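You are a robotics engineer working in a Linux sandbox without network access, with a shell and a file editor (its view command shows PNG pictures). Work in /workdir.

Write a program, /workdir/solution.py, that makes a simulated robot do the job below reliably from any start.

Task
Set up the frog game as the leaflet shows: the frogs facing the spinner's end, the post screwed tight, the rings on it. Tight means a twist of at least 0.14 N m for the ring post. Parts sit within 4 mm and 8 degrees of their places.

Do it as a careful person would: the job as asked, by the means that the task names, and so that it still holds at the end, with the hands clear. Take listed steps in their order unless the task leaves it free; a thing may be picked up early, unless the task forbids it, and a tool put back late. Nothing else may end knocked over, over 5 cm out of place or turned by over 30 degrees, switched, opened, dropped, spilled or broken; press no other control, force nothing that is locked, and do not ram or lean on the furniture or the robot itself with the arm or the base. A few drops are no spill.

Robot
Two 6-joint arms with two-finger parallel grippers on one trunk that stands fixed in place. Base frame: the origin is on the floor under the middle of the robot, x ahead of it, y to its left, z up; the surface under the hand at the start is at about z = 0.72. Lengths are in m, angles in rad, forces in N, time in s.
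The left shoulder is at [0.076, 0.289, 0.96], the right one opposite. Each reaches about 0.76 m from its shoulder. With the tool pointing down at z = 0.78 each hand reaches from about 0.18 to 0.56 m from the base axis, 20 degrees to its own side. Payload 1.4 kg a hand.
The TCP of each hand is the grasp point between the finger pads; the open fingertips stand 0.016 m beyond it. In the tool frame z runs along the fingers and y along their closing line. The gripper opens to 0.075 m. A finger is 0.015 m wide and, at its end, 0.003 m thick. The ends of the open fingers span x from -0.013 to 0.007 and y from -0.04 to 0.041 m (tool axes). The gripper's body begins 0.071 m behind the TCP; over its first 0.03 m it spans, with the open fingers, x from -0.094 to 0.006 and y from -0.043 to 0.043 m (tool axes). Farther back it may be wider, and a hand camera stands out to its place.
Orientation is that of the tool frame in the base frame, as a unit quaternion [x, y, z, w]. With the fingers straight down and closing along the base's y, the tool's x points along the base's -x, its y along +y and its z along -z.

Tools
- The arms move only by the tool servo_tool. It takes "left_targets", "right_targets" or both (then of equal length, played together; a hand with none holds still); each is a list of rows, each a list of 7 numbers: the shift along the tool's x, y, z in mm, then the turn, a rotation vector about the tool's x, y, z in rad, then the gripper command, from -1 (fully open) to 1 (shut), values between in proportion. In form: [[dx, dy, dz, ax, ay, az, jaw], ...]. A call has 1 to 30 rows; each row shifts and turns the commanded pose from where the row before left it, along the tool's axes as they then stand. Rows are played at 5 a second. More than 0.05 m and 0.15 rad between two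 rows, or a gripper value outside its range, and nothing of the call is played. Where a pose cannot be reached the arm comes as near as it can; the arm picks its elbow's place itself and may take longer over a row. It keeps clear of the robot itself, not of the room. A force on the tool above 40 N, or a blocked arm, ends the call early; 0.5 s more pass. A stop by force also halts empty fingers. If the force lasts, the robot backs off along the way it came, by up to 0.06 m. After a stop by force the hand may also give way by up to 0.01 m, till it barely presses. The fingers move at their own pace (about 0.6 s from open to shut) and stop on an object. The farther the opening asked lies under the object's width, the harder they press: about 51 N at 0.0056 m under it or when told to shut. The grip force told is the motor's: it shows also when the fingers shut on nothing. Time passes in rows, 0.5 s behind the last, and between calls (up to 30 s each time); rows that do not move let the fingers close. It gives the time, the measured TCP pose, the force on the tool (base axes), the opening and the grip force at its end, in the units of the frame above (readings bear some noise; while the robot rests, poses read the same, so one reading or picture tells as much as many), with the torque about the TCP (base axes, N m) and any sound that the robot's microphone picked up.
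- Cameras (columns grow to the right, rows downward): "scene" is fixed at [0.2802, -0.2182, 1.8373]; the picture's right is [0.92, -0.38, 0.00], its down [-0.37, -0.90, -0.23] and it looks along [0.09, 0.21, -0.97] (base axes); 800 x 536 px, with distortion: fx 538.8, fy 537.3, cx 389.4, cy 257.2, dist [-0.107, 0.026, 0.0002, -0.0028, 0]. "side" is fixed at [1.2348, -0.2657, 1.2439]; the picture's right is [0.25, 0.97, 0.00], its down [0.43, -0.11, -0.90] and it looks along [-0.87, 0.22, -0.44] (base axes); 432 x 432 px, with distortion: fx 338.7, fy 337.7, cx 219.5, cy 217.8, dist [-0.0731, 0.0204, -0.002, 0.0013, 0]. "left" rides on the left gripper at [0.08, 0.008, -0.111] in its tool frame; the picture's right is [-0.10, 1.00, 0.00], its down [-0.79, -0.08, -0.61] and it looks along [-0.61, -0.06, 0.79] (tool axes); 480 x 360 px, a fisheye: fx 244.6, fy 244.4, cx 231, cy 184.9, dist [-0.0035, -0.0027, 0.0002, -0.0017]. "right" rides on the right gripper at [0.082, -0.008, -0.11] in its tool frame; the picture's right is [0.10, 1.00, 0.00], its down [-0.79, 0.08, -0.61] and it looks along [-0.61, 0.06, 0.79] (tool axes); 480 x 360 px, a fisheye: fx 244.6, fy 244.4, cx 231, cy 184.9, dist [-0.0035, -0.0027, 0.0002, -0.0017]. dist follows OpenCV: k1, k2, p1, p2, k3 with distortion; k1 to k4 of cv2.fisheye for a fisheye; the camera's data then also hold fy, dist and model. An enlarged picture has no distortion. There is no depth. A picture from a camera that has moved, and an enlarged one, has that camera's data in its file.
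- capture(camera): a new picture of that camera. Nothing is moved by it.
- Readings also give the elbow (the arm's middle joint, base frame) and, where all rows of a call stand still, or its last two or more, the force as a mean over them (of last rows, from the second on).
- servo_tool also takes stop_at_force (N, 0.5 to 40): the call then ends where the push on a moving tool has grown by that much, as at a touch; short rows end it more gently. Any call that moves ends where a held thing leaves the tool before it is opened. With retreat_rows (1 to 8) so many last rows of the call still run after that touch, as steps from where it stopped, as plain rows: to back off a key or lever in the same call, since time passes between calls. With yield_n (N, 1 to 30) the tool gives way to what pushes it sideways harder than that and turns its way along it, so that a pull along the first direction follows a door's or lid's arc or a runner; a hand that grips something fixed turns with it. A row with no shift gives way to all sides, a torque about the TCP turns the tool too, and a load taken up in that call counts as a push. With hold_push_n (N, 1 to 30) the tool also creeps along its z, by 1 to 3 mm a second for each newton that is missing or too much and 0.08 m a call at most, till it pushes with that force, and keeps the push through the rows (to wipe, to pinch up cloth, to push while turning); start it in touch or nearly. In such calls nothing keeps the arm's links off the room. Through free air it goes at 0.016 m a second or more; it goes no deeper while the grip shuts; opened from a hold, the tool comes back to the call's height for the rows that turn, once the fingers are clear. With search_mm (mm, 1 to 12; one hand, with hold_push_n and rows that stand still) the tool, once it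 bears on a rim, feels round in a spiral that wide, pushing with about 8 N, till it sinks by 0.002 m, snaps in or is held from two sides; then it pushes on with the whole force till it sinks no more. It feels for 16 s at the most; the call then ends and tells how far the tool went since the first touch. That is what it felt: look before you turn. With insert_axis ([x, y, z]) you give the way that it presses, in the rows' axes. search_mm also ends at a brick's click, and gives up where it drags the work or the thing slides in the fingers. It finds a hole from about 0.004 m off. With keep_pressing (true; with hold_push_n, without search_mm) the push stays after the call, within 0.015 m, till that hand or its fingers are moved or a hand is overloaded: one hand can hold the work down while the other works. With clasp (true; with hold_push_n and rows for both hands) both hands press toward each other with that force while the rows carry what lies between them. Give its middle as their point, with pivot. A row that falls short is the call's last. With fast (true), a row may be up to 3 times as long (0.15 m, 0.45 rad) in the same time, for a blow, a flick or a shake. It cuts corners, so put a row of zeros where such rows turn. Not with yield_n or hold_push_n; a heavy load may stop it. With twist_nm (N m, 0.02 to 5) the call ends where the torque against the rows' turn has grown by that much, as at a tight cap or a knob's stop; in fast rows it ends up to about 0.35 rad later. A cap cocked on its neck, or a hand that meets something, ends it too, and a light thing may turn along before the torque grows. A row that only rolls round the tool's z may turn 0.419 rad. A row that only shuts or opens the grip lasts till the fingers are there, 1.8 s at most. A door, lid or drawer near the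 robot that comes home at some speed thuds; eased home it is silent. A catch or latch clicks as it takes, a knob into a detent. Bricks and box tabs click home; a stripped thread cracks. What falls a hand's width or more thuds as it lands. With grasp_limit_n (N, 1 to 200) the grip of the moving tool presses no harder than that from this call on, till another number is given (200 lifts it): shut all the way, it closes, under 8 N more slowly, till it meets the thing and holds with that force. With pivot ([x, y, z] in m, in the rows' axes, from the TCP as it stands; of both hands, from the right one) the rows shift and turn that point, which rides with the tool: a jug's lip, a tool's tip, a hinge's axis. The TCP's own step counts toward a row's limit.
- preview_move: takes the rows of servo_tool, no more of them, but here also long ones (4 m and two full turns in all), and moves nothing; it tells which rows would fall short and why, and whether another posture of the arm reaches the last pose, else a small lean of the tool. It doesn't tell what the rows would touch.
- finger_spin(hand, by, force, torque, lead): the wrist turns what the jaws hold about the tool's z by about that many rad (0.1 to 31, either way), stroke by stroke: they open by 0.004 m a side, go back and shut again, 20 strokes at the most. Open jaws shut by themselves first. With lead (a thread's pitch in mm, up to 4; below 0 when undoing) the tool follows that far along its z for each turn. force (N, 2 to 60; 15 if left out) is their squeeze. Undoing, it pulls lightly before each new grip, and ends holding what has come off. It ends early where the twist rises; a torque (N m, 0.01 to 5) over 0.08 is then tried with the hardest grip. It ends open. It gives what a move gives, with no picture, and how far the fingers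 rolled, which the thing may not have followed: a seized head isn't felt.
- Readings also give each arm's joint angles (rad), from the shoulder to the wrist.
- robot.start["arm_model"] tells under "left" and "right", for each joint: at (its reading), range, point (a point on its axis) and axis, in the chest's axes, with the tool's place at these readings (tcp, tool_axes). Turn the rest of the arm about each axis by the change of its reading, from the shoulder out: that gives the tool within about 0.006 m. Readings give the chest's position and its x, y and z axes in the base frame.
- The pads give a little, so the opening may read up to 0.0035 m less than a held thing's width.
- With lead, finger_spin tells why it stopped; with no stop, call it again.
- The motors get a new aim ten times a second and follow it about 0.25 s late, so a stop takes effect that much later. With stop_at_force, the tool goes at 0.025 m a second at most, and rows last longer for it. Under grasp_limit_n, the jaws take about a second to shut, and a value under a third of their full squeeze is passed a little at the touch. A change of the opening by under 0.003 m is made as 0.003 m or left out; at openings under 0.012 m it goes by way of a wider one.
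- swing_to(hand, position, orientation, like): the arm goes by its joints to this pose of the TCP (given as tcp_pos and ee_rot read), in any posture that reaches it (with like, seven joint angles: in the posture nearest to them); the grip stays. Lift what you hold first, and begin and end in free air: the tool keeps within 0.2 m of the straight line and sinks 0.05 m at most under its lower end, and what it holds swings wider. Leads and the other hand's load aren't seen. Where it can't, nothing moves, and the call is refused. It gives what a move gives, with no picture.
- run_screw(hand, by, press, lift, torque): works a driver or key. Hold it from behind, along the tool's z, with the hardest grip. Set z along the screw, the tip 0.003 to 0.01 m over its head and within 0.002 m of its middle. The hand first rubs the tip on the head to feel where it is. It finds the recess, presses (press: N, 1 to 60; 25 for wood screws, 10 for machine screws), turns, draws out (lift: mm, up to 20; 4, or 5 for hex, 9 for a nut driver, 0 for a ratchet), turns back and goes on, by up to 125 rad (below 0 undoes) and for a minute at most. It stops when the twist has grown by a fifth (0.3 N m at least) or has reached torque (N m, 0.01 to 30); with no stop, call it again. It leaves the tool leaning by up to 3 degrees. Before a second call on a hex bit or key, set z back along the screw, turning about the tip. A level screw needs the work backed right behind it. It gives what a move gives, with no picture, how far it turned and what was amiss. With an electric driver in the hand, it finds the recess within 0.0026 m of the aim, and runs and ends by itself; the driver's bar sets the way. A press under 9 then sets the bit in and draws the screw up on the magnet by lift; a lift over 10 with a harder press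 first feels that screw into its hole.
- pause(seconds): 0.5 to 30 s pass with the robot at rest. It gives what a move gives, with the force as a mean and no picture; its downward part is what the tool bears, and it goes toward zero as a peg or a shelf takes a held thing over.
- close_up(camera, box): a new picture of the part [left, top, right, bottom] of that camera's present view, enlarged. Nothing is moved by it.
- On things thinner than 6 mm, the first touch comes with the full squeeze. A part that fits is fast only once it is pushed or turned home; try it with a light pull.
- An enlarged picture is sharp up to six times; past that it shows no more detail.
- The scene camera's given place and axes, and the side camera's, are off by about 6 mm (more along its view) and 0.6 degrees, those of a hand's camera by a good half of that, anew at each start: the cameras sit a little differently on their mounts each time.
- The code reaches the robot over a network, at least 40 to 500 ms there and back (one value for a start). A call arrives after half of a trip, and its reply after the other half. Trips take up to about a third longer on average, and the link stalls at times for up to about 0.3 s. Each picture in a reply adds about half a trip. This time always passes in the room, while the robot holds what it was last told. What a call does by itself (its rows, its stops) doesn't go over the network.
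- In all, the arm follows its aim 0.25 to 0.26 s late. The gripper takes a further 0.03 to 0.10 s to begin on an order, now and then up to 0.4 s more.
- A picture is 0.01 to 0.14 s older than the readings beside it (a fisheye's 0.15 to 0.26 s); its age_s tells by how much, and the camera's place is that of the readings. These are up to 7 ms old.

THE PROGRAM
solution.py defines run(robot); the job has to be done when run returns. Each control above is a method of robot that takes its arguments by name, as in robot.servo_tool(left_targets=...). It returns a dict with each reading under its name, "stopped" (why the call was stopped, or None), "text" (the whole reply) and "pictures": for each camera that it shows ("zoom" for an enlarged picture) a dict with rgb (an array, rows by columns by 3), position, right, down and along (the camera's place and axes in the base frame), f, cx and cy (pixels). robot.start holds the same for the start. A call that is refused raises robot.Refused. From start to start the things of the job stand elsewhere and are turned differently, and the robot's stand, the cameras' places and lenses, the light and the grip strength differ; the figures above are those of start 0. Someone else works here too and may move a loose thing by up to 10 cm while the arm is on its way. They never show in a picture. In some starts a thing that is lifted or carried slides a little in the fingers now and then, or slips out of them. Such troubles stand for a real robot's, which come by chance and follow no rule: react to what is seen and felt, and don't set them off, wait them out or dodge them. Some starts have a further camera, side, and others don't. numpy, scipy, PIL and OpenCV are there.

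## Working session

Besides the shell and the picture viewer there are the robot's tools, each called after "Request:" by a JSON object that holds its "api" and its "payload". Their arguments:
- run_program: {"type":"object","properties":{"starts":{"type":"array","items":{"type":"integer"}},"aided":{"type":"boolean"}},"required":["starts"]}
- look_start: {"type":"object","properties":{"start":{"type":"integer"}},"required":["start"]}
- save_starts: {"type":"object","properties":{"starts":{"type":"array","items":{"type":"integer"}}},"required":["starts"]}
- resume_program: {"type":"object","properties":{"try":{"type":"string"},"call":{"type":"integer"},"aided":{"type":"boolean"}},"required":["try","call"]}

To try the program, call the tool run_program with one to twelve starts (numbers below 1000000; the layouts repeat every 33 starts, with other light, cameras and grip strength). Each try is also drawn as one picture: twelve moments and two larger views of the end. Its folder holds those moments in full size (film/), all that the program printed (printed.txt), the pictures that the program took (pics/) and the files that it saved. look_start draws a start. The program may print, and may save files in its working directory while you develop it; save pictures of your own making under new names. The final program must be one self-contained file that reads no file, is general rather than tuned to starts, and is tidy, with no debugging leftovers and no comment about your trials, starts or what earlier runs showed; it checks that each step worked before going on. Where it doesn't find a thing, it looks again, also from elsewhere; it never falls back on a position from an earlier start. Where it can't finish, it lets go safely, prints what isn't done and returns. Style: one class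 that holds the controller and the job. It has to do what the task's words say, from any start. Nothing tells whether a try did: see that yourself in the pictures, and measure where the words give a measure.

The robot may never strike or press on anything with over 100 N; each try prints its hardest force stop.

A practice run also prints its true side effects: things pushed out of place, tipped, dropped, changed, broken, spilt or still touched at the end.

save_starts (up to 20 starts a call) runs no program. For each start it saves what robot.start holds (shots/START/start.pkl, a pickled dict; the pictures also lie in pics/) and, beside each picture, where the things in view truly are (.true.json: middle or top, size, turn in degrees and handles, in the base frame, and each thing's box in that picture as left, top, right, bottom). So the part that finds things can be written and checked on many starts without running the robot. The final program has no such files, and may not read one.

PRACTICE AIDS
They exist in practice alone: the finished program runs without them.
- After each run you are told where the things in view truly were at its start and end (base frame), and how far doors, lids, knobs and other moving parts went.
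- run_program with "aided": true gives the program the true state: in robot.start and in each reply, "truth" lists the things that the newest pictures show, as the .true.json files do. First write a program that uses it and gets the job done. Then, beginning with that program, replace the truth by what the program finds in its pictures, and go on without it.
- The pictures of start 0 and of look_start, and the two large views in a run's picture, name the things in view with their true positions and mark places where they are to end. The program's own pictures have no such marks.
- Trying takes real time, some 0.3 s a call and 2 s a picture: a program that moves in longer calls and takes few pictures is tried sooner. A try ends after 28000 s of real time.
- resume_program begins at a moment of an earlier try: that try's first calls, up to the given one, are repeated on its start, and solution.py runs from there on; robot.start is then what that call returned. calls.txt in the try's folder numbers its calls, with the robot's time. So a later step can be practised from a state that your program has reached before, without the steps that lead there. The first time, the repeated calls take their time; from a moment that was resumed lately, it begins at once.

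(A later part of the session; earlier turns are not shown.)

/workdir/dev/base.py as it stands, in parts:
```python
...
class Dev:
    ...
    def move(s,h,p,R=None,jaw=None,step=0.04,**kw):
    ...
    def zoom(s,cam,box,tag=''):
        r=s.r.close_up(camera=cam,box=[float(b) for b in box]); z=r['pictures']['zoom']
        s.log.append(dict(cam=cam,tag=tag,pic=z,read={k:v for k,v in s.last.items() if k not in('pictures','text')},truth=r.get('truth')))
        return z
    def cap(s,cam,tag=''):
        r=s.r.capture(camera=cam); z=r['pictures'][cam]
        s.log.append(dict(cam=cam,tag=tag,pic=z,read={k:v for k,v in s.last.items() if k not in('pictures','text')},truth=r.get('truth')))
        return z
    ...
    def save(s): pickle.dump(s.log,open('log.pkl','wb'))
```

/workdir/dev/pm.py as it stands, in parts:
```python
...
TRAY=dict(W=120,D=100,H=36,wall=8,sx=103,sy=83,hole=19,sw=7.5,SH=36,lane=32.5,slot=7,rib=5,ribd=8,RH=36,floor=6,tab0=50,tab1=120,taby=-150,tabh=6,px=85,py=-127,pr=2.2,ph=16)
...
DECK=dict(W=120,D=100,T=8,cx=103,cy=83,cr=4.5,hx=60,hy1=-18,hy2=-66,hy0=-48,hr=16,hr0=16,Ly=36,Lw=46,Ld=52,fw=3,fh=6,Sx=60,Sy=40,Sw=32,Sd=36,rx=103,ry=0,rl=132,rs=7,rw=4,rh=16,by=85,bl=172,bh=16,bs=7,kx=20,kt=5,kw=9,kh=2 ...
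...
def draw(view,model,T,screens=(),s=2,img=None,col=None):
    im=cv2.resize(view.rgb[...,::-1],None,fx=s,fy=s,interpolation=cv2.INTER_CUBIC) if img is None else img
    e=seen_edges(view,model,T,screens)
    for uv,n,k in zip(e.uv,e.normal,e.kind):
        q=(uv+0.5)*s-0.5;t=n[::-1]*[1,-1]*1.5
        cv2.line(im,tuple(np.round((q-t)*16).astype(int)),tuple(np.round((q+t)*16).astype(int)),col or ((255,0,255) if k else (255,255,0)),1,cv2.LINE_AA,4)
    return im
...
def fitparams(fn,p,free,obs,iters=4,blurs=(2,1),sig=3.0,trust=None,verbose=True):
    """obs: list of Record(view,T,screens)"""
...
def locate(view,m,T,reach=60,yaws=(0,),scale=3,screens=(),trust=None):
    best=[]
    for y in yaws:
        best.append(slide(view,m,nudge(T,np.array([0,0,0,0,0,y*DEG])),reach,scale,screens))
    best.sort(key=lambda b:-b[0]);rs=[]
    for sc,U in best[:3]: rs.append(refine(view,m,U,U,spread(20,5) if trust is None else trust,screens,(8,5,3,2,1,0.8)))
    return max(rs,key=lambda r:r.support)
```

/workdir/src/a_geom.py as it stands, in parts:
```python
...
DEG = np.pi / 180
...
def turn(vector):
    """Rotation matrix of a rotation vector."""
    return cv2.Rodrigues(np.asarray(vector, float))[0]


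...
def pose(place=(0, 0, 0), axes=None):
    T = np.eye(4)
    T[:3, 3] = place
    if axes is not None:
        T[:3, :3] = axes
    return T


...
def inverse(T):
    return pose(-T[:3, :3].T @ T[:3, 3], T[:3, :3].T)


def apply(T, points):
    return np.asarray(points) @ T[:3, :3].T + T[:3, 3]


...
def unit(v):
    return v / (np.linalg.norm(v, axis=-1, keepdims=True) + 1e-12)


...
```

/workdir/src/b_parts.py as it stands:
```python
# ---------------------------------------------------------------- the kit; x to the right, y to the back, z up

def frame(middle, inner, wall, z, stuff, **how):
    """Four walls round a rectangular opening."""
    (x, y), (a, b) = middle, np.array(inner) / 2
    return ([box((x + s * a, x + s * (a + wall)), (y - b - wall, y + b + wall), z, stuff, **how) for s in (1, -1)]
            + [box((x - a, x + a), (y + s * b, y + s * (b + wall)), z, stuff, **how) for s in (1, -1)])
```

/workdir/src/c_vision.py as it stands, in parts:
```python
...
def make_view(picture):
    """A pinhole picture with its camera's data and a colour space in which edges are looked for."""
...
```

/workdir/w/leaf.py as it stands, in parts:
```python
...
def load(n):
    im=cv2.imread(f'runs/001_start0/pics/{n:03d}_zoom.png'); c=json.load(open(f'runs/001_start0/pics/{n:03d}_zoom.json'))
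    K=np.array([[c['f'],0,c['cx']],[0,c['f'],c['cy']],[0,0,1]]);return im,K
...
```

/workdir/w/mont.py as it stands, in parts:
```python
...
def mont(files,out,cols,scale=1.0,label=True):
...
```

View /workdir/w/m1.png

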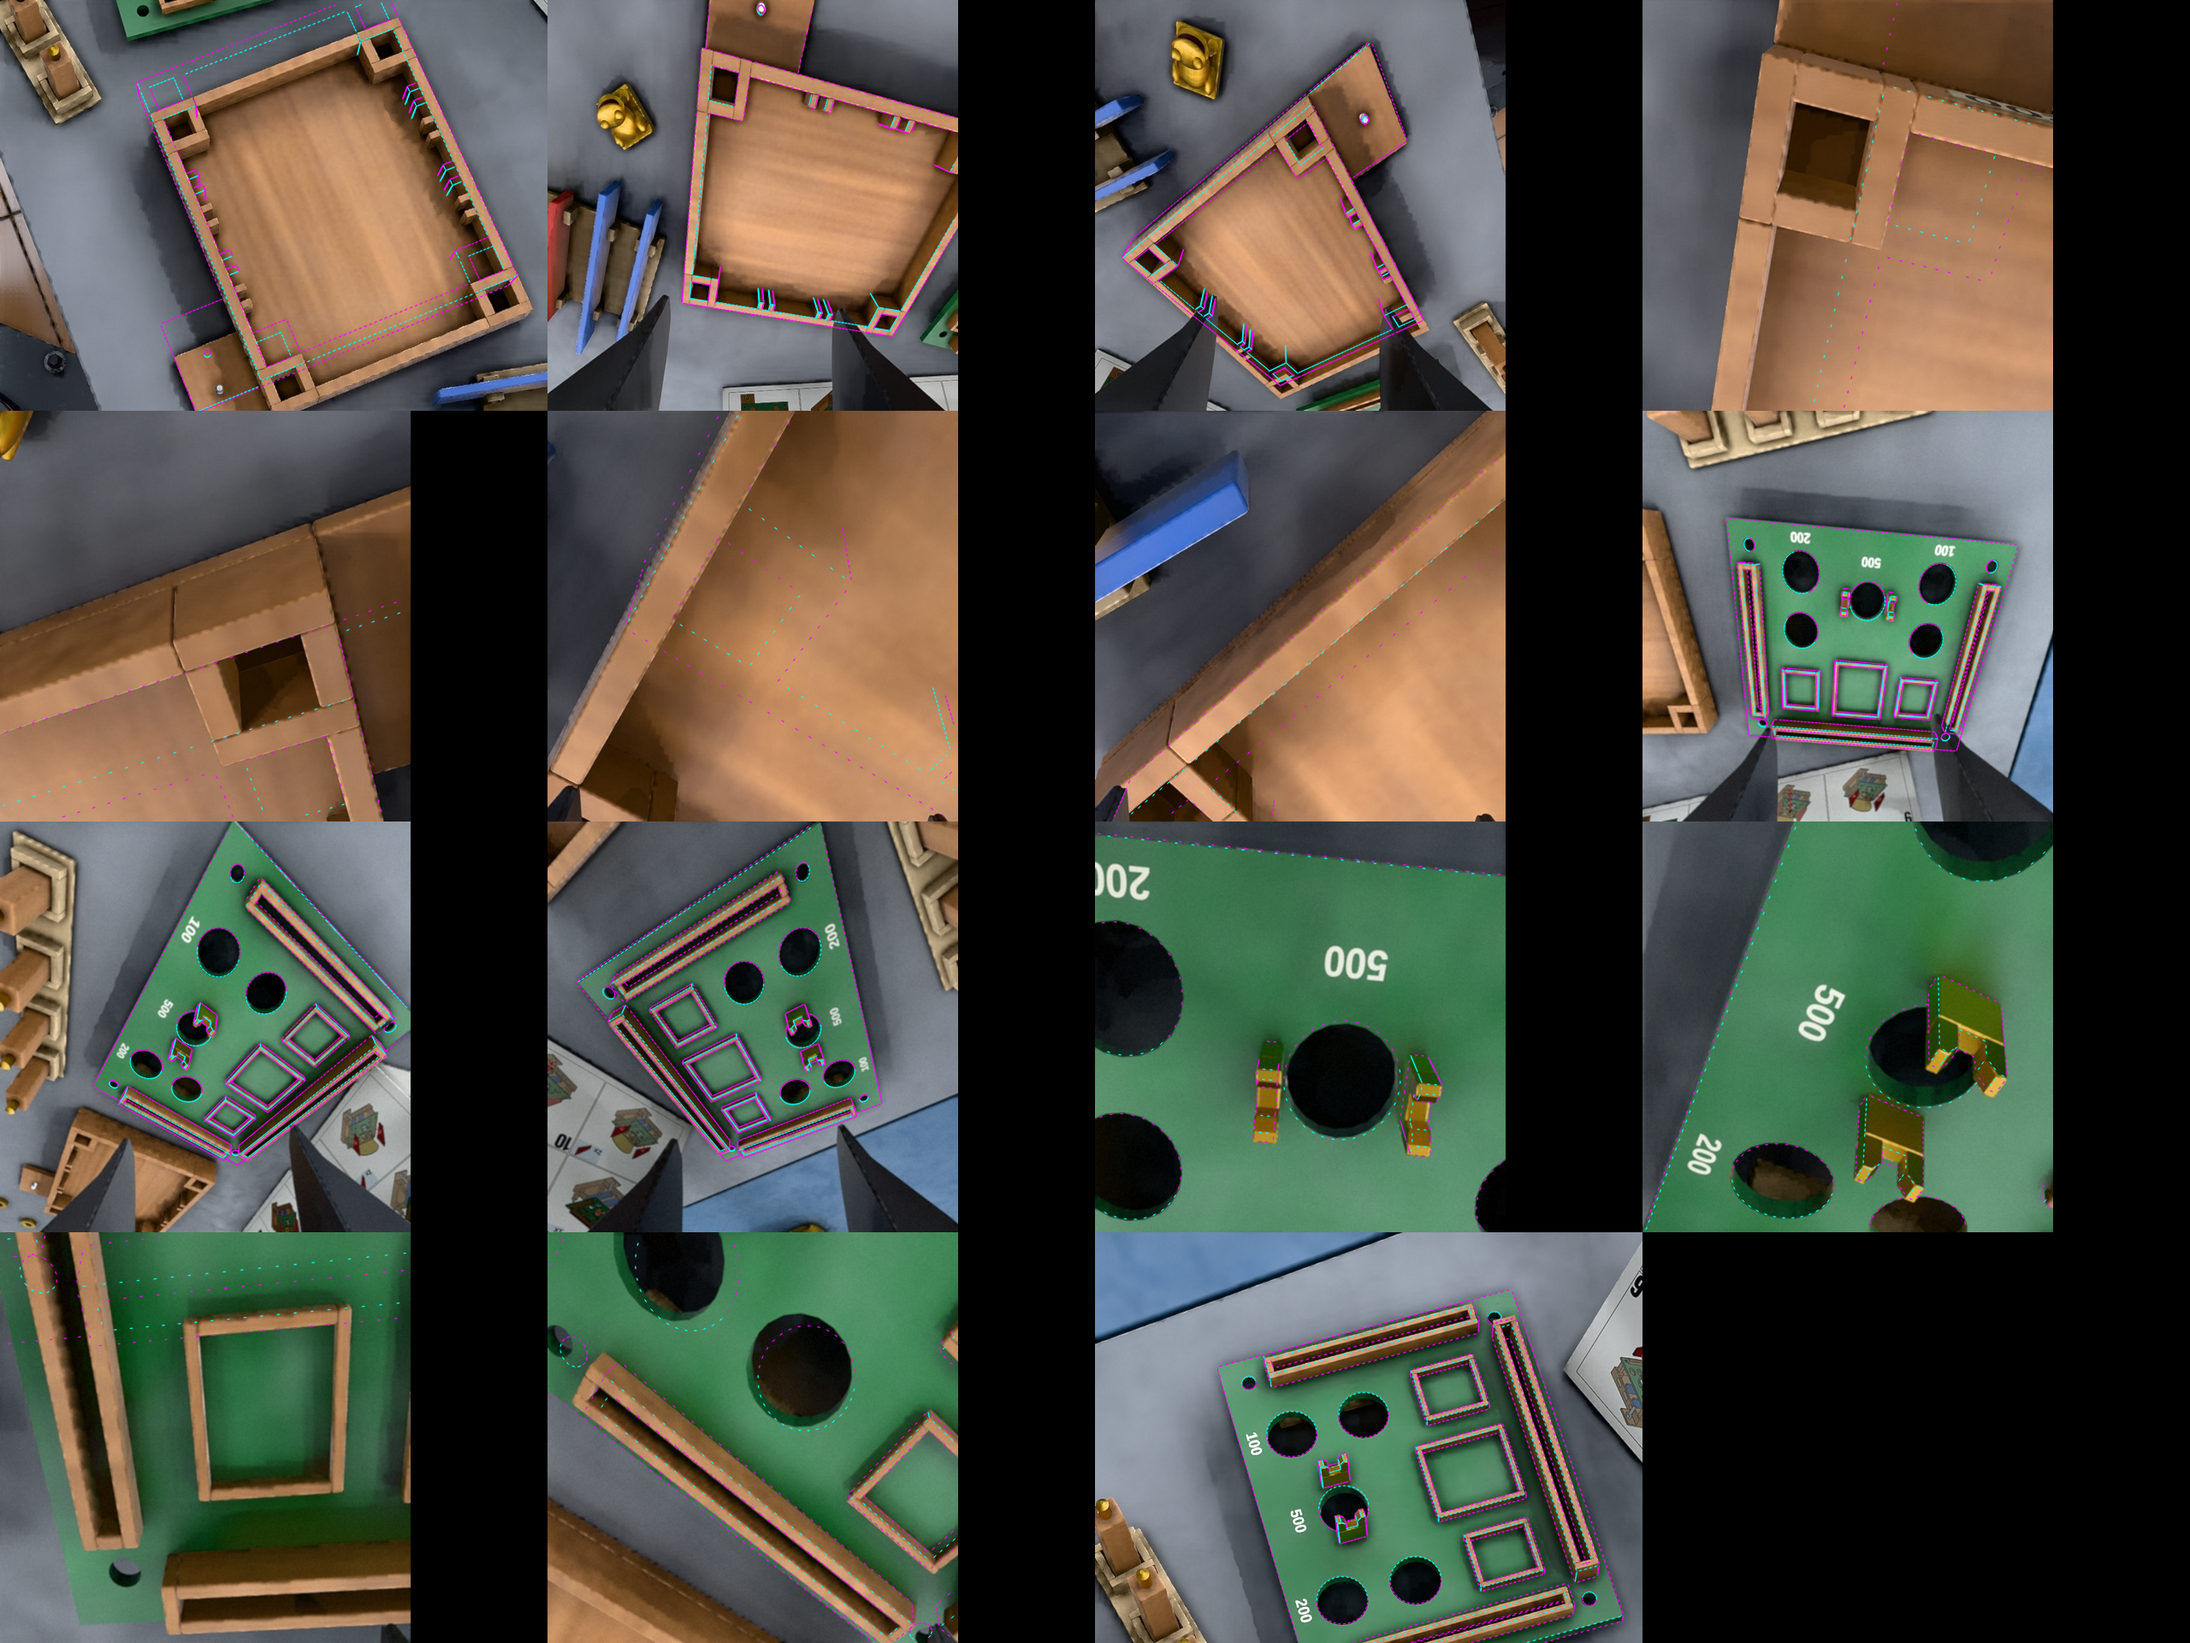

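```bash
cd /workdir; cat > src/d_arm.py <<'E'
# ---------------------------------------------------------------- arms

HANDS = ('left', 'right')
SIDE = {'left': 1.0, 'right': -1.0}
DOWN = np.diag([-1.0, 1.0, -1.0])
SHOULDER_OUT, UPPER_ARM, FOREARM, WRIST_DROP = 0.02, 0.264, np.array([0.245, 0.06]), 0.074
WRIST_TO_TCP = np.array([0.044, 0.0, 0.1663])
JOINT_LOW = np.array([-2.58, -1.535, 0.035, -1.535, -1.535, -2.059])
JOINT_HIGH = np.array([2.58, 2.059, 3.054, 1.535, 1.535, 2.059])


def arm_base(hand):
    return np.array([0.06, 0.3 * SIDE[hand], 0.96])


def joints_read(reply, hand):
    """The six joint angles of a reply, counted the same way round for both arms."""
    q, s = reply[hand + '_joint angles'], SIDE[hand]
    return np.array([-s * q[0], q[1], q[3], q[4], s * (q[5] - np.pi / 2), s * q[6]])


def arm_chain(hand, q):
    """The tool's pose for joint angles q, and a point on each joint's axis with that axis."""
    R = turn(Z * q[0])
    across = R[:, 1]
    shoulder = arm_base(hand) + SHOULDER_OUT * R[:, 0]
    elbow = shoulder + R @ turn(Y * q[1]) @ (Z * UPPER_ARM)
    bend = elbow + R @ turn(Y * (q[1] + q[2] - np.pi / 2)) @ [FOREARM[0], 0, FOREARM[1]]
    R = R @ turn(Y * (q[1] + q[2] + q[3] - np.pi))
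    wrist = bend - WRIST_DROP * R[:, 2]
    rolled = R @ turn(X * q[4]) @ turn(Z * q[5])
    axes = rolled @ DOWN
    return (pose(wrist + axes @ WRIST_TO_TCP, axes), np.array([arm_base(hand), shoulder, elbow, bend, wrist, wrist]),
            np.array([Z, across, across, across, R[:, 0], rolled[:, 2]]))


def arm_joints(hand, T):
    """Joint angles for tool poses (one or a stack), and the room left before a limit: about rad, below 0 if none."""
    wrist = T[..., :3, 3] - T[..., :3, :3] @ WRIST_TO_TCP - arm_base(hand)
    swing = np.arctan2(wrist[..., 1], wrist[..., 0])
    c, s = np.cos(swing)[..., None], np.sin(swing)[..., None]
    R = T[..., :3, :3] @ DOWN
    row0, row1, row2 = c * R[..., 0, :] + s * R[..., 1, :], c * R[..., 1, :] - s * R[..., 0, :], R[..., 2, :]
    pitch = np.arctan2(row0[..., 2], row2[..., 2])
    lean, roll = -np.arcsin(np.clip(row1[..., 2], -1, 1)), np.arctan2(row1[..., 0], row1[..., 1])
    out = np.hypot(wrist[..., 0], wrist[..., 1]) - SHOULDER_OUT + WRIST_DROP * np.sin(pitch)
    up = wrist[..., 2] + WRIST_DROP * np.cos(pitch)
    span, fore = np.hypot(out, up), np.linalg.norm(FOREARM)
    fold = np.arccos(np.clip((span ** 2 - UPPER_ARM ** 2 - fore ** 2) / (2 * UPPER_ARM * fore), -1, 1))
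    lift = np.arctan2(out, up) - np.arctan2(fore * np.sin(fold), UPPER_ARM + fore * np.cos(fold))
    elbow = fold + np.arctan2(FOREARM[1], FOREARM[0])
    q = np.stack([swing, lift, elbow, pitch + np.pi - lift - elbow, lean, roll], -1)
    room = np.minimum(np.minimum(q - JOINT_LOW, JOINT_HIGH - q).min(-1), (UPPER_ARM + fore - span) * 10)
    return q, room


def mount_told(hand):
    """The hand camera in the tool's frame, as the maker gives it."""
    s = SIDE[hand]
    along = unit(np.array([-0.08 + 0.001 * (s - 1), -0.008 * s, 0.1036 + 0.0013 * (1 - s)]))
    right = unit(np.cross(Z, along)) * -1
    return pose((0.081 - 0.001 * s, 0.008 * s, -0.1105), np.array([right, np.cross(along, right), along]).T)


E
cat > dev/core.py <<'E'
for _f in ('a_geom','b_parts','c_vision','d_arm'): exec(compile(open(f'/workdir/src/{_f}.py').read(),_f,'exec'))
def told(r,h): return pose(r[h+'_tcp_pos'],Rotation.from_quat(r[h+'_ee_rot']).as_matrix())
np.set_printoptions(precision=3,suppress=True,linewidth=170)
E
python3 - <<'E'
import sys;sys.path[:0]=['dev']
from core import *
import pickle
for e in pickle.load(open('runs/004_start0/log.pkl','rb'))[::4]:
    h=e['cam']
    if h in HANDS:
        q=joints_read(e['read'],h);T=told(e['read'],h)
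        print(h,gap(arm_chain(h,q)[0],T)*1000,arm_joints(h,T)[0]-q,arm_joints(h,T)[1])
for s in range(12):
    st=pickle.load(open(f'shots/{s}/start.pkl','rb'))
    for h in HANDS:
        c=st['pictures'][h];C=pose(c['position'],np.array([c['right'],c['down'],c['along']]).T);M=inverse(told(st,h))@C
        print(s,h,M[:3,3]*1000,M[:3,2],M[:3,0],c['f'],c['cx'],c['cy'],c['rgb'].shape)
E
```

```text
right [ 0.139  0.22  -0.074 -2.115  1.49  -1.474] [-0.     0.01  -0.021  0.012  0.002  0.002] 0.0026555228899105554
right [ 0.227 -0.091 -0.517  0.52   1.652 -0.318] [ 0.     0.001 -0.004  0.004  0.001 -0.   ] 0.11021008534863896
right [-0.387  0.452 -0.197 -0.772 -1.639  1.359] [ 0.     0.    -0.001 -0.    -0.001 -0.001] 0.7861137351635543
right [-0.134  0.152 -0.062 -0.806  0.397  0.521] [-0.001 -0.     0.    -0.001  0.     0.   ] 0.4813454521721099
left [-0.185 -0.289  0.066  1.272 -0.471  0.626] [-0.     0.    -0.     0.001 -0.001 -0.   ] 0.3631036790025337
left [ 0.226  0.488  0.546 -1.446  1.345 -2.566] [ 0.001  0.004 -0.006  0.004  0.001  0.002] 0.007292539890240146
0 left [  80.807    7.902 -111.411] [-0.609 -0.059  0.791] [-0.097  0.995 -0.   ] 244.6 231.0 184.9 (360, 480, 3)
0 right [  82.62    -8.142 -110.032] [-0.61  0.06  0.79] [0.098 0.995 0.   ] 244.6 231.0 184.9 (360, 480, 3)
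1 left [  80.673    8.26  -111.007] [-0.609 -0.06   0.791] [-0.099  0.995 -0.001] 244.6 231.0 184.9 (360, 480, 3)
1 right [  80.622   -7.556 -110.97 ] [-0.609  0.06   0.791] [ 0.097  0.995 -0.001] 244.6 231.0 184.9 (360, 480, 3)
2 left [  80.316    7.495 -111.231] [-0.608 -0.06   0.792] [-0.098  0.995  0.   ] 244.6 231.0 184.9 (360, 480, 3)
2 right [  80.149   -8.319 -111.032] [-0.609  0.061  0.791] [ 0.098  0.995 -0.001] 244.6 231.0 184.9 (360, 480, 3)
3 left [  80.78     7.487 -111.251] [-0.61  -0.061  0.79 ] [-0.096  0.995  0.002] 244.6 231.0 184.9 (360, 480, 3)
3 right [  80.485   -8.195 -111.111] [-0.61   0.059  0.79 ] [0.098 0.995 0.002] 244.6 231.0 184.9 (360, 480, 3)
4 left [  80.264    6.878 -110.983] [-0.61  -0.059  0.791] [-0.096  0.995 -0.   ] 244.6 231.0 184.9 (360, 480, 3)
4 right [  80.247   -8.356 -111.27 ] [-0.611  0.058  0.79 ] [0.098 0.995 0.002] 244.6 231.0 184.9 (360, 480, 3)
5 left [  79.698    8.379 -110.746] [-0.61  -0.059  0.79 ] [-0.097  0.995 -0.001] 244.6 231.0 184.9 (360, 480, 3)
5 right [  79.959   -7.653 -111.049] [-0.609  0.061  0.791] [ 0.098  0.995 -0.001] 244.6 231.0 184.9 (360, 480, 3)
6 left [  80.554    7.289 -111.102] [-0.609 -0.058  0.791] [-0.098  0.995 -0.002] 244.6 231.0 184.9 (360, 480, 3)
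6 right [  80.2     -8.035 -110.85 ] [-0.61   0.061  0.79 ] [ 0.097  0.995 -0.002] 244.6 231.0 184.9 (360, 480, 3)
7 left [  80.534    7.744 -111.255] [-0.607 -0.06   0.792] [-0.099  0.995  0.   ] 244.6 231.0 184.9 (360, 480, 3)
7 right [  80.363   -7.973 -111.288] [-0.608  0.06   0.791] [ 0.098  0.995 -0.   ] 244.6 231.0 184.9 (360, 480, 3)
8 left [  81.138    7.392 -111.369] [-0.61  -0.059  0.79 ] [-0.096  0.995 -0.   ] 244.6 231.0 184.9 (360, 480, 3)
8 right [  80.641   -8.316 -111.119] [-0.609  0.059  0.791] [0.098 0.995 0.001] 244.6 231.0 184.9 (360, 480, 3)
9 left [  79.873    8.077 -110.975] [-0.609 -0.059  0.791] [-0.097  0.995 -0.   ] 244.6 231.0 184.9 (360, 480, 3)
9 right [  80.5     -7.134 -111.045] [-0.609  0.059  0.791] [0.097 0.995 0.001] 244.6 231.0 184.9 (360, 480, 3)
10 left [  80.374    8.481 -110.789] [-0.608 -0.06   0.791] [-0.098  0.995  0.001] 244.6 231.0 184.9 (360, 480, 3)
10 right [  80.496   -7.477 -110.948] [-0.609  0.059  0.791] [0.097 0.995 0.001] 244.6 231.0 184.9 (360, 480, 3)
11 left [  80.047    7.132 -111.063] [-0.61  -0.058  0.791] [-0.096  0.995 -0.001] 244.6 231.0 184.9 (360, 480, 3)
11 right [  80.322   -8.055 -111.073] [-0.609  0.06   0.791] [ 0.098  0.995 -0.001] 244.6 231.0 184.9 (360, 480, 3)
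```

```bash
cd /workdir; python3 - <<'E'
s=open('src/d_arm.py').read()
i=s.index('def mount_told')
s=s[:i]+'''def mount_told(hand):
    """The hand camera in the tool's frame, as it is meant to sit."""
    place = np.array([0.0804, 0.0078 * SIDE[hand], -0.111])
    along = unit(np.array([-0.609, -0.0597 * SIDE[hand], 0.791]))
    right = unit(np.cross(along, Z))
    return pose(place, np.array([right, np.cross(along, right), along]).T)


'''
open('src/d_arm.py','w').write(s)
E
cat > solution.py <<'E'
import sys; sys.path.insert(0,'/workdir/dev')
from base import Dev
from core import *
def run(robot):
    d=Dev(robot); rng=np.random.default_rng(1)
    deck=np.array([t for t in robot.start['truth'] if 'deck' in t['name']][0]['centre'])
    tray=np.array([deck[0]-0.015,deck[1]-0.295,0.74])
    d.move('left',[0.25,0.5,1.0],DOWN); d.move('right',[0.25,-0.5,1.0],DOWN)
    d.cap('scene'); sc=robot.start['pictures']['scene']
    def box(c,p,half):
        q=np.array([c['right'],c['down'],c['along']])@(np.array(p)-c['position'])
        u=c['f']*q[0]/q[2]+c['cx'];v=c['f']*q[1]/q[2]+c['cy'];h=half*c['f']/q[2]
        return [u-h,v-h,u+h,v+h]
    d.zoom('scene',box(sc,tray,0.19),'tray');d.zoom('scene',box(sc,deck,0.17),'deck')
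    for h in ('right','left'):
        M=mount_told(h);n=0
        while n<26:
            tag='deck' if h=='left' and n>=14 else 'tray';t=deck if tag=='deck' else tray
            az=np.arctan2(*(t-arm_base(h))[1::-1])
            R=turn(Z*(az+rng.uniform(-1.7,1.7)))@turn(-Y*rng.uniform(-0.1,0.9))@DOWN
            T=pose(t+[*rng.uniform(-0.14,0.1,2),rng.uniform(0.1,0.25)],R)
            q,room=arm_joints(h,T);c=apply(inverse(T@M),t);ang=np.arctan2(c[:2],c[2])
            if room<0.1 or abs(ang[0])>0.4 or not -0.65<ang[1]<0.0 or (T@M)[2,3]<0.87 or (T[2,3]<0.9 and (T[1,3]<tray[1]-0.08)):continue
            if np.hypot(*(T@M)[:2,3]-arm_base(h)[:2])<0.2:continue
            d.move(h,T[:3,3],R); 
            d.last=robot.pause(seconds=0.5)
            u,v=231+244*ang[0],185+244*ang[1];half=min(120,244*0.16/c[2])
            d.zoom(h,[max(u-half,0),max(v-half,0),u+half,v+half],tag);n+=1
            if n==1:
                for j in (-0.3,0.4,1,-1):
                    d.move(h,d.pose(h)[0],jaw=j);d.last=robot.pause(seconds=0.5);d.zoom(h,[141,110,321,290],'fingers')
        d.move(h,d.pose(h)[0]+[0,0,0.05])
        d.move(h,[0.25,0.5*SIDE[h],1.0],DOWN)
        d.save()
E
```

```text
(no output)
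```

Request:
{"api": "run_program", "payload": {"starts": [0,6,10], "aided": true}}

```text
start 0: the program ran to its end; ended at 235 s after 189 calls; force stops 0; side effects: none; picture: runs/006_start0/film.png
truly, at the start (base frame, m): green game deck middle [0.474, 0.294, 0.76], turned -96.0 degrees; blue lane divider middle [0.555, -0.171, 0.748], turned -13.0 degrees; red side board middle [0.538, -0.245, 0.763], turned -13.0 degrees; blue lane divider middle [0.546, -0.208, 0.748], turned -13.0 degrees; red side board middle [0.529, -0.282, 0.763], turned -13.0 degrees; yellow back board middle [0.521, -0.319, 0.783], turned -13.0 degrees; game leg middle [0.284, 0.327, 0.77], turned -82.0 degrees; game leg middle [0.291, 0.275, 0.77], turned -82.0 degrees; game leg middle [0.298, 0.224, 0.77], turned -82.0 degrees; game leg middle [0.305, 0.172, 0.77], turned -82.0 degrees; large brass frog middle [0.628, -0.41, 0.749], turned 162.0 degrees; small brass frog middle [0.416, -0.392, 0.742], turned 47.0 degrees; small brass frog middle [0.408, -0.178, 0.742], turned -52.0 degrees; paddle spinner middle [0.341, -0.357, 0.73], turned -96.0 degrees; brass throwing ring middle [0.332, -0.254, 0.724], turned -20.0 degrees; brass throwing ring middle [0.554, -0.459, 0.724], turned -103.0 degrees
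truly, at the end (base frame, m): green game deck middle [0.474, 0.294, 0.76], turned -96.0 degrees; blue lane divider middle [0.555, -0.171, 0.748], turned -13.0 degrees; red side board middle [0.538, -0.245, 0.763], turned -13.0 degrees; blue lane divider middle [0.546, -0.208, 0.748], turned -13.0 degrees; red side board middle [0.529, -0.282, 0.763], turned -13.0 degrees; yellow back board middle [0.521, -0.319, 0.783], turned -13.0 degrees; game leg middle [0.284, 0.327, 0.77], turned -82.0 degrees; game leg middle [0.291, 0.275, 0.77], turned -82.0 degrees; game leg middle [0.298, 0.224, 0.77], turned -82.0 degrees; game leg middle [0.305, 0.172, 0.77], turned -82.0 degrees; large brass frog middle [0.628, -0.41, 0.749], turned 162.0 degrees; small brass frog middle [0.416, -0.392, 0.742], turned 47.0 degrees; small brass frog middle [0.408, -0.178, 0.742], turned -52.0 degrees; paddle spinner middle [0.341, -0.357, 0.73], turned -96.0 degrees; brass throwing ring middle [0.332, -0.254, 0.724], turned -20.0 degrees; brass throwing ring middle [0.554, -0.459, 0.724], turned -103.0 degrees
short right [ 0.469 -0.021  0.846] [ 0.47  -0.022  0.852]
short left [0.438 0.381 1.014] [0.447 0.383 1.006]
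short left [0.25 0.5  1.  ] [0.242 0.499 1.004]

start 6: the program ran to its end; ended at 208 s after 189 calls; force stops 0; side effects: none; picture: runs/006_start6/film.png
truly, at the start (base frame, m): green game deck middle [0.549, 0.32, 0.76], turned -96.0 degrees; blue lane divider middle [0.614, -0.192, 0.748], turned -20.0 degrees; red side board middle [0.589, -0.264, 0.763], turned -20.0 degrees; blue lane divider middle [0.602, -0.228, 0.748], turned -20.0 degrees; red side board middle [0.576, -0.299, 0.763], turned -20.0 degrees; yellow back board middle [0.563, -0.335, 0.783], turned -20.0 degrees; game leg middle [0.388, 0.37, 0.77], turned -90.0 degrees; game leg middle [0.387, 0.318, 0.77], turned -90.0 degrees; game leg middle [0.387, 0.266, 0.77], turned -90.0 degrees; game leg middle [0.386, 0.214, 0.77], turned -90.0 degrees; large brass frog middle [0.358, -0.167, 0.749], turned -111.0 degrees; small brass frog middle [0.675, -0.05, 0.742], turned -72.0 degrees; small brass frog middle [0.316, -0.088, 0.742], turned -98.0 degrees; paddle spinner middle [0.362, -0.335, 0.73], turned -115.0 degrees; brass throwing ring middle [0.552, -0.45, 0.724], turned 99.0 degrees; brass throwing ring middle [0.333, -0.231, 0.724], turned -101.0 degrees
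truly, at the end (base frame, m): green game deck middle [0.549, 0.32, 0.76], turned -96.0 degrees; blue lane divider middle [0.614, -0.192, 0.748], turned -20.0 degrees; red side board middle [0.589, -0.264, 0.763], turned -20.0 degrees; blue lane divider middle [0.602, -0.228, 0.748], turned -20.0 degrees; red side board middle [0.576, -0.299, 0.763], turned -20.0 degrees; yellow back board middle [0.563, -0.335, 0.783], turned -20.0 degrees; game leg middle [0.388, 0.37, 0.77], turned -90.0 degrees; game leg middle [0.387, 0.318, 0.77], turned -90.0 degrees; game leg middle [0.387, 0.266, 0.77], turned -90.0 degrees; game leg middle [0.386, 0.214, 0.77], turned -90.0 degrees; large brass frog middle [0.358, -0.167, 0.749], turned -111.0 degrees; small brass frog middle [0.675, -0.05, 0.742], turned -72.0 degrees; small brass frog middle [0.316, -0.088, 0.742], turned -98.0 degrees; paddle spinner middle [0.362, -0.335, 0.73], turned -115.0 degrees; brass throwing ring middle [0.552, -0.45, 0.724], turned 99.0 degrees; brass throwing ring middle [0.333, -0.231, 0.724], turned -101.0 degrees
short right [0.492 0.017 0.844] [0.485 0.016 0.851]
short right [ 0.45  -0.018  0.881] [ 0.45  -0.014  0.886]
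short left [0.44  0.083 0.924] [0.437 0.085 0.918]
short left [0.54  0.267 0.869] [0.542 0.267 0.874]
short left [0.542 0.267 0.925] [0.541 0.268 0.916]

start 10: the program ran to its end; ended at 195 s after 189 calls; force stops 0; side effects: none; picture: runs/006_start10/film.png
truly, at the start (base frame, m): green game deck middle [0.542, 0.307, 0.76], turned -90.0 degrees; blue lane divider middle [0.574, -0.104, 0.748], turned 0.0 degrees; red side board middle [0.574, -0.18, 0.763], turned 0.0 degrees; blue lane divider middle [0.574, -0.142, 0.748], turned 0.0 degrees; red side board middle [0.574, -0.218, 0.763], turned 0.0 degrees; yellow back board middle [0.575, -0.256, 0.783], turned 0.0 degrees; game leg middle [0.391, 0.366, 0.77], turned -86.0 degrees; game leg middle [0.395, 0.314, 0.77], turned -86.0 degrees; game leg middle [0.399, 0.262, 0.77], turned -86.0 degrees; game leg middle [0.402, 0.21, 0.77], turned -86.0 degrees; large brass frog middle [0.343, -0.375, 0.749], turned 124.0 degrees; small brass frog middle [0.386, -0.213, 0.742], turned -119.0 degrees; small brass frog middle [0.471, -0.36, 0.742], turned -55.0 degrees; paddle spinner middle [0.471, -0.192, 0.73], turned -122.0 degrees; brass throwing ring middle [0.339, -0.117, 0.724], turned -129.0 degrees; brass throwing ring middle [0.325, 0.057, 0.724], turned 88.0 degrees
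truly, at the end (base frame, m): green game deck middle [0.542, 0.307, 0.76], turned -90.0 degrees; blue lane divider middle [0.574, -0.104, 0.748], turned 0.0 degrees; red side board middle [0.574, -0.18, 0.763], turned 0.0 degrees; blue lane divider middle [0.574, -0.142, 0.748], turned 0.0 degrees; red side board middle [0.574, -0.218, 0.763], turned 0.0 degrees; yellow back board middle [0.575, -0.256, 0.783], turned 0.0 degrees; game leg middle [0.391, 0.366, 0.77], turned -86.0 degrees; game leg middle [0.395, 0.314, 0.77], turned -86.0 degrees; game leg middle [0.399, 0.262, 0.77], turned -86.0 degrees; game leg middle [0.402, 0.21, 0.77], turned -86.0 degrees; large brass frog middle [0.343, -0.375, 0.749], turned 124.0 degrees; small brass frog middle [0.386, -0.213, 0.742], turned -119.0 degrees; small brass frog middle [0.471, -0.36, 0.742], turned -55.0 degrees; paddle spinner middle [0.471, -0.192, 0.73], turned -122.0 degrees; brass throwing ring middle [0.339, -0.117, 0.724], turned -129.0 degrees; brass throwing ring middle [0.325, 0.057, 0.724], turned 88.0 degrees
short right [0.485 0.004 0.844] [0.479 0.005 0.847]
short right [ 0.396 -0.103  0.919] [ 0.394 -0.099  0.914]
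short left [0.511 0.111 0.878] [0.512 0.11  0.885]
short left [ 0.425 -0.005  0.874] [ 0.425 -0.001  0.868]
short left [0.567 0.313 0.891] [0.566 0.311 0.898]
short left [0.408 0.3   0.882] [0.411 0.304 0.889]
```

```bash
cd /workdir; ls -d runs/*; ls -l --time-style=full-iso runs/*/log.pkl runs/*/solution.py | tail -12
```

```text
runs/001_start0
runs/003_start0
runs/004_start0
runs/005_start0
runs/006_start0
runs/006_start10
runs/006_start6
-rw-r--r-- 1 agent agent      500 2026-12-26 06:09:38.552315511 +0000 runs/001_start0/solution.py
-rw-r--r-- 1 agent agent     1686 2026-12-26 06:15:04.111261697 +0000 runs/003_start0/solution.py
-rw-r--r-- 1 agent agent 24494810 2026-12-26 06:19:08.460315511 +0000 runs/004_start0/log.pkl
-rw-r--r-- 1 agent agent     2010 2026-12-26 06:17:03.344193846 +0000 runs/004_start0/solution.py
-rw-r--r-- 1 agent agent 10189919 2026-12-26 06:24:42.352315511 +0000 runs/005_start0/log.pkl
-rw-r--r-- 1 agent agent     1401 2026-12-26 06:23:53.400221278 +0000 runs/005_start0/solution.py
-rw-r--r-- 1 agent agent 45723320 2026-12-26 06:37:19.740315511 +0000 runs/006_start0/log.pkl
-rw-r--r-- 1 agent agent     1913 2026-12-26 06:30:50.933440812 +0000 runs/006_start0/solution.py
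-rw-r--r-- 1 agent agent 45723320 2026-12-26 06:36:33.832315511 +0000 runs/006_start10/log.pkl
-rw-r--r-- 1 agent agent     1913 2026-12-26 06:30:42.071138826 +0000 runs/006_start10/solution.py
-rw-r--r-- 1 agent agent 45723320 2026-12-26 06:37:00.660315511 +0000 runs/006_start6/log.pkl
-rw-r--r-- 1 agent agent     1913 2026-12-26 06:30:50.680794446 +0000 runs/006_start6/solution.py
```

```bash
cd /workdir; df -h . | tail -1; cat > w/fit2.py <<'E'
import sys;sys.path[:0]=['dev','w']
from pm import *;from mont import mont
exec(open('src/d_arm.py').read())
import pickle,time
np.set_printoptions(precision=2,suppress=True,linewidth=160)
mt,md=tray(TRAY),deck(DECK);out=[]
for s in (0,6,10):
    log=pickle.load(open(f'runs/006_start{s}/log.pkl','rb'))
    dk=[t for t in pickle.load(open(f'shots/{s}/start.pkl','rb'))['truth'] if 'deck' in t['name']][0] if 0 else None
    import json;dk=json.load(open(f'shots/{s}/pics/000_scene.true.json'))['things'][0]
    Td=pose((*dk['centre'][:2],0.75),turn(Z*dk['yaw']*DEG));Tt=pose((Td[0,3]-0.015,Td[1,3]-0.295,0.72),turn(-Z*np.pi/2))
    corr={}
    for i,e in enumerate(log):
        if e['tag'] not in('tray','deck'):continue
        v=make_view(e['pic']);m,T0=(mt,Tt) if e['tag']=='tray' else (md,Td);h=e['cam']
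        best=None
        for C in ([corr[h]] if h in corr else [])+[np.eye(4)]:
            T=inverse(C@v.told)@T0
            r=locate(v,m,T,reach=v.f*0.1 if h!='scene' else 150,yaws=(-6,-3,0,3,6) if h not in corr or best else (0,))
            if best is None or r.support>best.support:best=r
            if r.support>0.55:break
        r=best
        if h=='scene' and e['tag']=='tray':Tt=pose((*(v.told@r.T)[:2,3],0.72),Tt[:3,:3])
        elif r.support>0.55 and h!='scene':corr[h]=T0@inverse(r.T)@inverse(v.told)
        print(s,i,h,e['tag'],round(r.support,2),r.count,end=' | ')
        out.append(dict(s=s,i=i,h=h,tag=e['tag'],T=r.T,sup=r.support,T0=T0))
    print(Tt[:3,3])
pickle.dump(out,open('w/cal.pkl','wb'))
E
time python3 w/fit2.py
```

```text
/dev/vda        252G  1.7G   80G   3% /
0 1 scene tray 0.89 967 | 0 2 scene deck 0.71 1887 | 0 3 right tray 0.85 616 | 0 8 right tray 0.87 1065 | 0 9 right tray 0.81 889 | 0 10 right tray 0.89 1058 | 0 11 right tray 0.85 944 | 0 12 right tray 0.88 948 | 0 13 right tray 0.78 935 | 0 14 right tray 0.81 1074 | 0 15 right tray 0.82 1059 | 0 16 right tray 0.8 847 | 0 17 right tray 0.81 986 | 0 18 right tray 0.76 997 | 0 19 right tray 0.92 1020 | 0 20 right tray 0.89 619 | 0 21 right tray 0.88 908 | 0 22 right tray 0.87 1016 | 0 23 right tray 0.85 774 | 0 24 right tray 0.86 946 | 0 25 right tray 0.81 976 | 0 26 right tray 0.89 891 | 0 27 right tray 0.89 813 | 0 28 right tray 0.85 682 | 0 29 right tray 0.83 833 | 0 30 right tray 0.84 848 | 0 31 right tray 0.78 938 | 0 32 right tray 0.88 904 | 0 33 left tray 0.34 760 | 0 38 left tray 0.51 937 | 0 39 left tray 0.82 1009 | 0 40 left tray 0.82 1018 | 0 41 left tray 0.74 756 | 0 42 left tray 0.79 1013 | 0 43 left tray 0.79 1008 | 0 44 left tray 0.81 1002 | 0 45 left tray 0.79 1048 | 0 46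 left tray 0.77 930 | 0 47 left tray 0.77 887 | 0 48 left tray 0.84 1064 | 0 49 left tray 0.77 969 | 0 50 left tray 0.8 1011 | 0 51 left deck 0.5 1410 | 0 52 left deck 0.58 1661 | 0 53 left deck 0.56 1635 | 0 54 left deck 0.68 1621 | 0 55 left deck 0.65 1703 | 0 56 left deck 0.61 1719 | 0 57 left deck 0.63 1591 | 0 58 left deck 0.59 1807 | 0 59 left deck 0.64 1681 | 0 60 left deck 0.56 1778 | 0 61 left deck 0.64 1753 | 0 62 left deck 0.63 1746 | [ 0.46 -0.01  0.72]
6 1 scene tray 0.89 873 | 6 2 scene deck 0.83 1507 | 6 3 right tray 0.82 513 | 6 8 right tray 0.84 972 | 6 9 right tray 0.79 671 | 6 10 right tray 0.81 850 | 6 11 right tray 0.89 926 | 6 12 right tray 0.85 643 | 6 13 right tray 0.87 875 | 6 14 right tray 0.81 781 | 6 15 right tray 0.86 777 | 6 16 right tray 0.81 639 | 6 17 right tray 0.89 823 | 6 18 right tray 0.81 930 | 6 19 right tray 0.86 1017 | 6 20 right tray 0.86 847 | 6 21 right tray 0.79 851 | 6 22 right tray 0.86 902 | 6 23 right tray 0.51 680 | 6 24 right tray 0.83 795 | 6 25 right tray 0.83 432 | 6 26 right tray 0.83 727 | 6 27 right tray 0.86 627 | 6 28 right tray 0.86 856 | 6 29 right tray 0.66 558 | 6 30 right tray 0.88 957 | 6 31 right tray 0.84 943 | 6 32 right tray 0.89 867 | 6 33 left tray 0.83 1028 | 6 38 left tray 0.79 962 | 6 39 left tray 0.83 702 | 6 40 left tray 0.87 828 | 6 41 left tray 0.83 1067 | 6 42 left tray 0.88 905 | 6 43 left tray 0.85 927 | 6 44 left tray 0.8 1013 | 6 45 left tray 0.83 1067 | 6 46 left tray 0.84 603 | 6 47 left tray 0.88 767 | 6 48 left tray 0.84 998 | 6 49 left tray 0.78 815 | 6 50 left tray 0.75 902 | 6 51 left deck 0.69 1716 | 6 52 left deck 0.59 1804 | 6 53 left deck 0.66 1742 | 6 54 left deck 0.66 1527 | 6 55 left deck 0.66 1782 | 6 56 left deck 0.55 1754 | 6 57 left deck 0.58 1670 | 6 58 left deck 0.67 1796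 | 6 59 left deck 0.59 1751 | 6 60 left deck 0.63 1605 | 6 61 left deck 0.68 1703 | 6 62 left deck 0.62 1586 | [0.51 0.   0.72]
10 1 scene tray 0.89 911 | 10 2 scene deck 0.59 1977 | 10 3 right tray 0.83 582 | 10 8 right tray 0.84 1035 | 10 9 right tray 0.71 980 | 10 10 right tray 0.81 735 | 10 11 right tray 0.82 957 | 10 12 right tray 0.87 1065 | 10 13 right tray 0.86 888 | 10 14 right tray 0.83 979 | 10 15 right tray 0.84 928 | 10 16 right tray 0.74 1017 | 10 17 right tray 0.81 819 | 10 18 right tray 0.89 834 | 10 19 right tray 0.85 793 | 10 20 right tray 0.88 874 | 10 21 right tray 0.84 1002 | 10 22 right tray 0.81 1061 | 10 23 right tray 0.85 870 | 10 24 right tray 0.76 973 | 10 25 right tray 0.88 977 | 10 26 right tray 0.86 638 | 10 27 right tray 0.82 689 | 10 28 right tray 0.84 510 | 10 29 right tray 0.84 637 | 10 30 right tray 0.86 726 | 10 31 right tray 0.87 931 | 10 32 right tray 0.87 749 | 10 33 left tray 0.89 949 | 10 38 left tray 0.85 886 | 10 39 left tray 0.78 780 | 10 40 left tray 0.79 994 | 10 41 left tray 0.86 883 | 10 42 left tray 0.8 955 | 10 43 left tray 0.83 883 | 10 44 left tray 0.86 859 | 10 45 left tray 0.77 792 | 10 46 left tray 0.79 912 | 10 47 left tray 0.83 627 | 10 48 left tray 0.87 910 | 10 49 left tray 0.82 730 | 10 50 left tray 0.81 925 | 10 51 left deck 0.58 1503 | 10 52 left deck 0.66 1771 | 10 53 left deck 0.67 1711 | 10 54 left deck 0.58 1804 | 10 55 left deck 0.68 1738 | 10 56 left deck 0.67 1504 | 10 57 left deck 0.66 1766 | 10 58 left deck 0.57 1681 | 10 59 left deck 0.66 1773 | 10 60 left deck 0.6 1714 | 10 61 left deck 0.64 1799 | 10 62 left deck 0.57 1680 | [0.51 0.06 0.72]
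real	1m14.568s
user	2m9.824s
sys	0m2.833s
```

```bash
cd /workdir; export OMP_NUM_THREADS=1 OPENBLAS_NUM_THREADS=1; cat > w/fit3.py <<'E'
import sys;sys.path[:0]=['dev','w']
from pm import *;from mont import mont
import pickle,time
cal=pickle.load(open('w/cal.pkl','rb'));logs={s:pickle.load(open(f'runs/006_start{s}/log.pkl','rb')) for s in(0,6,10)}
which=sys.argv[1]
obs=[Record(view=make_view(logs[c['s']][c['i']]['pic']),T=c['T'],screens=()) for c in cal if c['tag']==which and c['sup']>(0.8 if which=='tray' else 0.55)]
obs=obs[::4] if which=='tray' else obs[::2]
if which=='tray':p=fitparams(tray,TRAY,[k for k in TRAY if k not in('W','floor')],obs,iters=6);m=tray(p)
else:p=fitparams(deck,DECK,[k for k in DECK if k not in('W',)],obs,iters=6);m=deck(p)
mont([draw(o.view,m,o.T) for o in obs[1:5]],f'w/{which}.png',2)
E
python3 w/fit3.py tray & python3 w/fit3.py deck; wait
```

```text
[0.9, 0.9, 0.85, 0.93, 0.88, 0.89, 0.83, 0.91, 0.92, 0.91, 0.9, 0.91, 0.92, 0.84, 0.9, 0.9, 0.87, 0.91, 0.93, 0.86, 0.87, 0.91, 0.9, 0.88]
D=100.03(0.04), H=35.18(0.12), wall=8.23(0.03), sx=102.87(0.03), sy=82.91(0.04), hole=18.26(0.05), sw=7.92(0.03), SH=35.31(0.13), lane=31.96(0.03), slot=6.62(0.07), rib=5.29(0.05), ribd=7.74(0.05), RH=35.18(0.15), tab0=49.53(0.10), tab1=120.11(0.08), taby=-149.96(0.09), tabh=6.79(0.23), px=84.84(0.09), py=-127.59(0.09), pr=2.71(0.05), ph=16.93(0.35)
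[0.9, 0.8, 0.81, 0.78, 0.74, 0.77, 0.88, 0.73, 0.82, 0.68, 0.68, 0.84, 0.73, 0.82, 0.72, 0.85, 0.67, 0.74, 0.69]
D=99.81(0.06), T=7.30(0.14), cx=102.87(0.07), cy=82.70(0.08), cr=4.22(0.05), hx=59.96(0.04), hy1=-17.84(0.07), hy2=-65.70(0.07), hy0=-47.72(0.07), hr=15.87(0.02), hr0=14.85(0.06), Ly=36.30(0.06), Lw=44.95(0.08), Ld=50.78(0.10), fw=3.40(0.03), fh=5.37(0.06), Sx=59.98(0.03), Sy=40.29(0.06), Sw=30.86(0.07), Sd=34.80(0.08), rx=102.95(0.03), ry=0.35(0.08), rl=130.42(0.16), rs=6.42(0.04), rw=4.45(0.03), rh=11.40(0.06), by=85.19(0.07), bl=170.59(0.15), bh=19.28(0.07), bs=6.32(0.07), kx=19.39(0.04), kt=5.95(0.07), kw=8.72(0.05), kh=27.71(0.12), ks=3.84(0.07), kn=14.91(0.20), kc=2.11(0.12)
```

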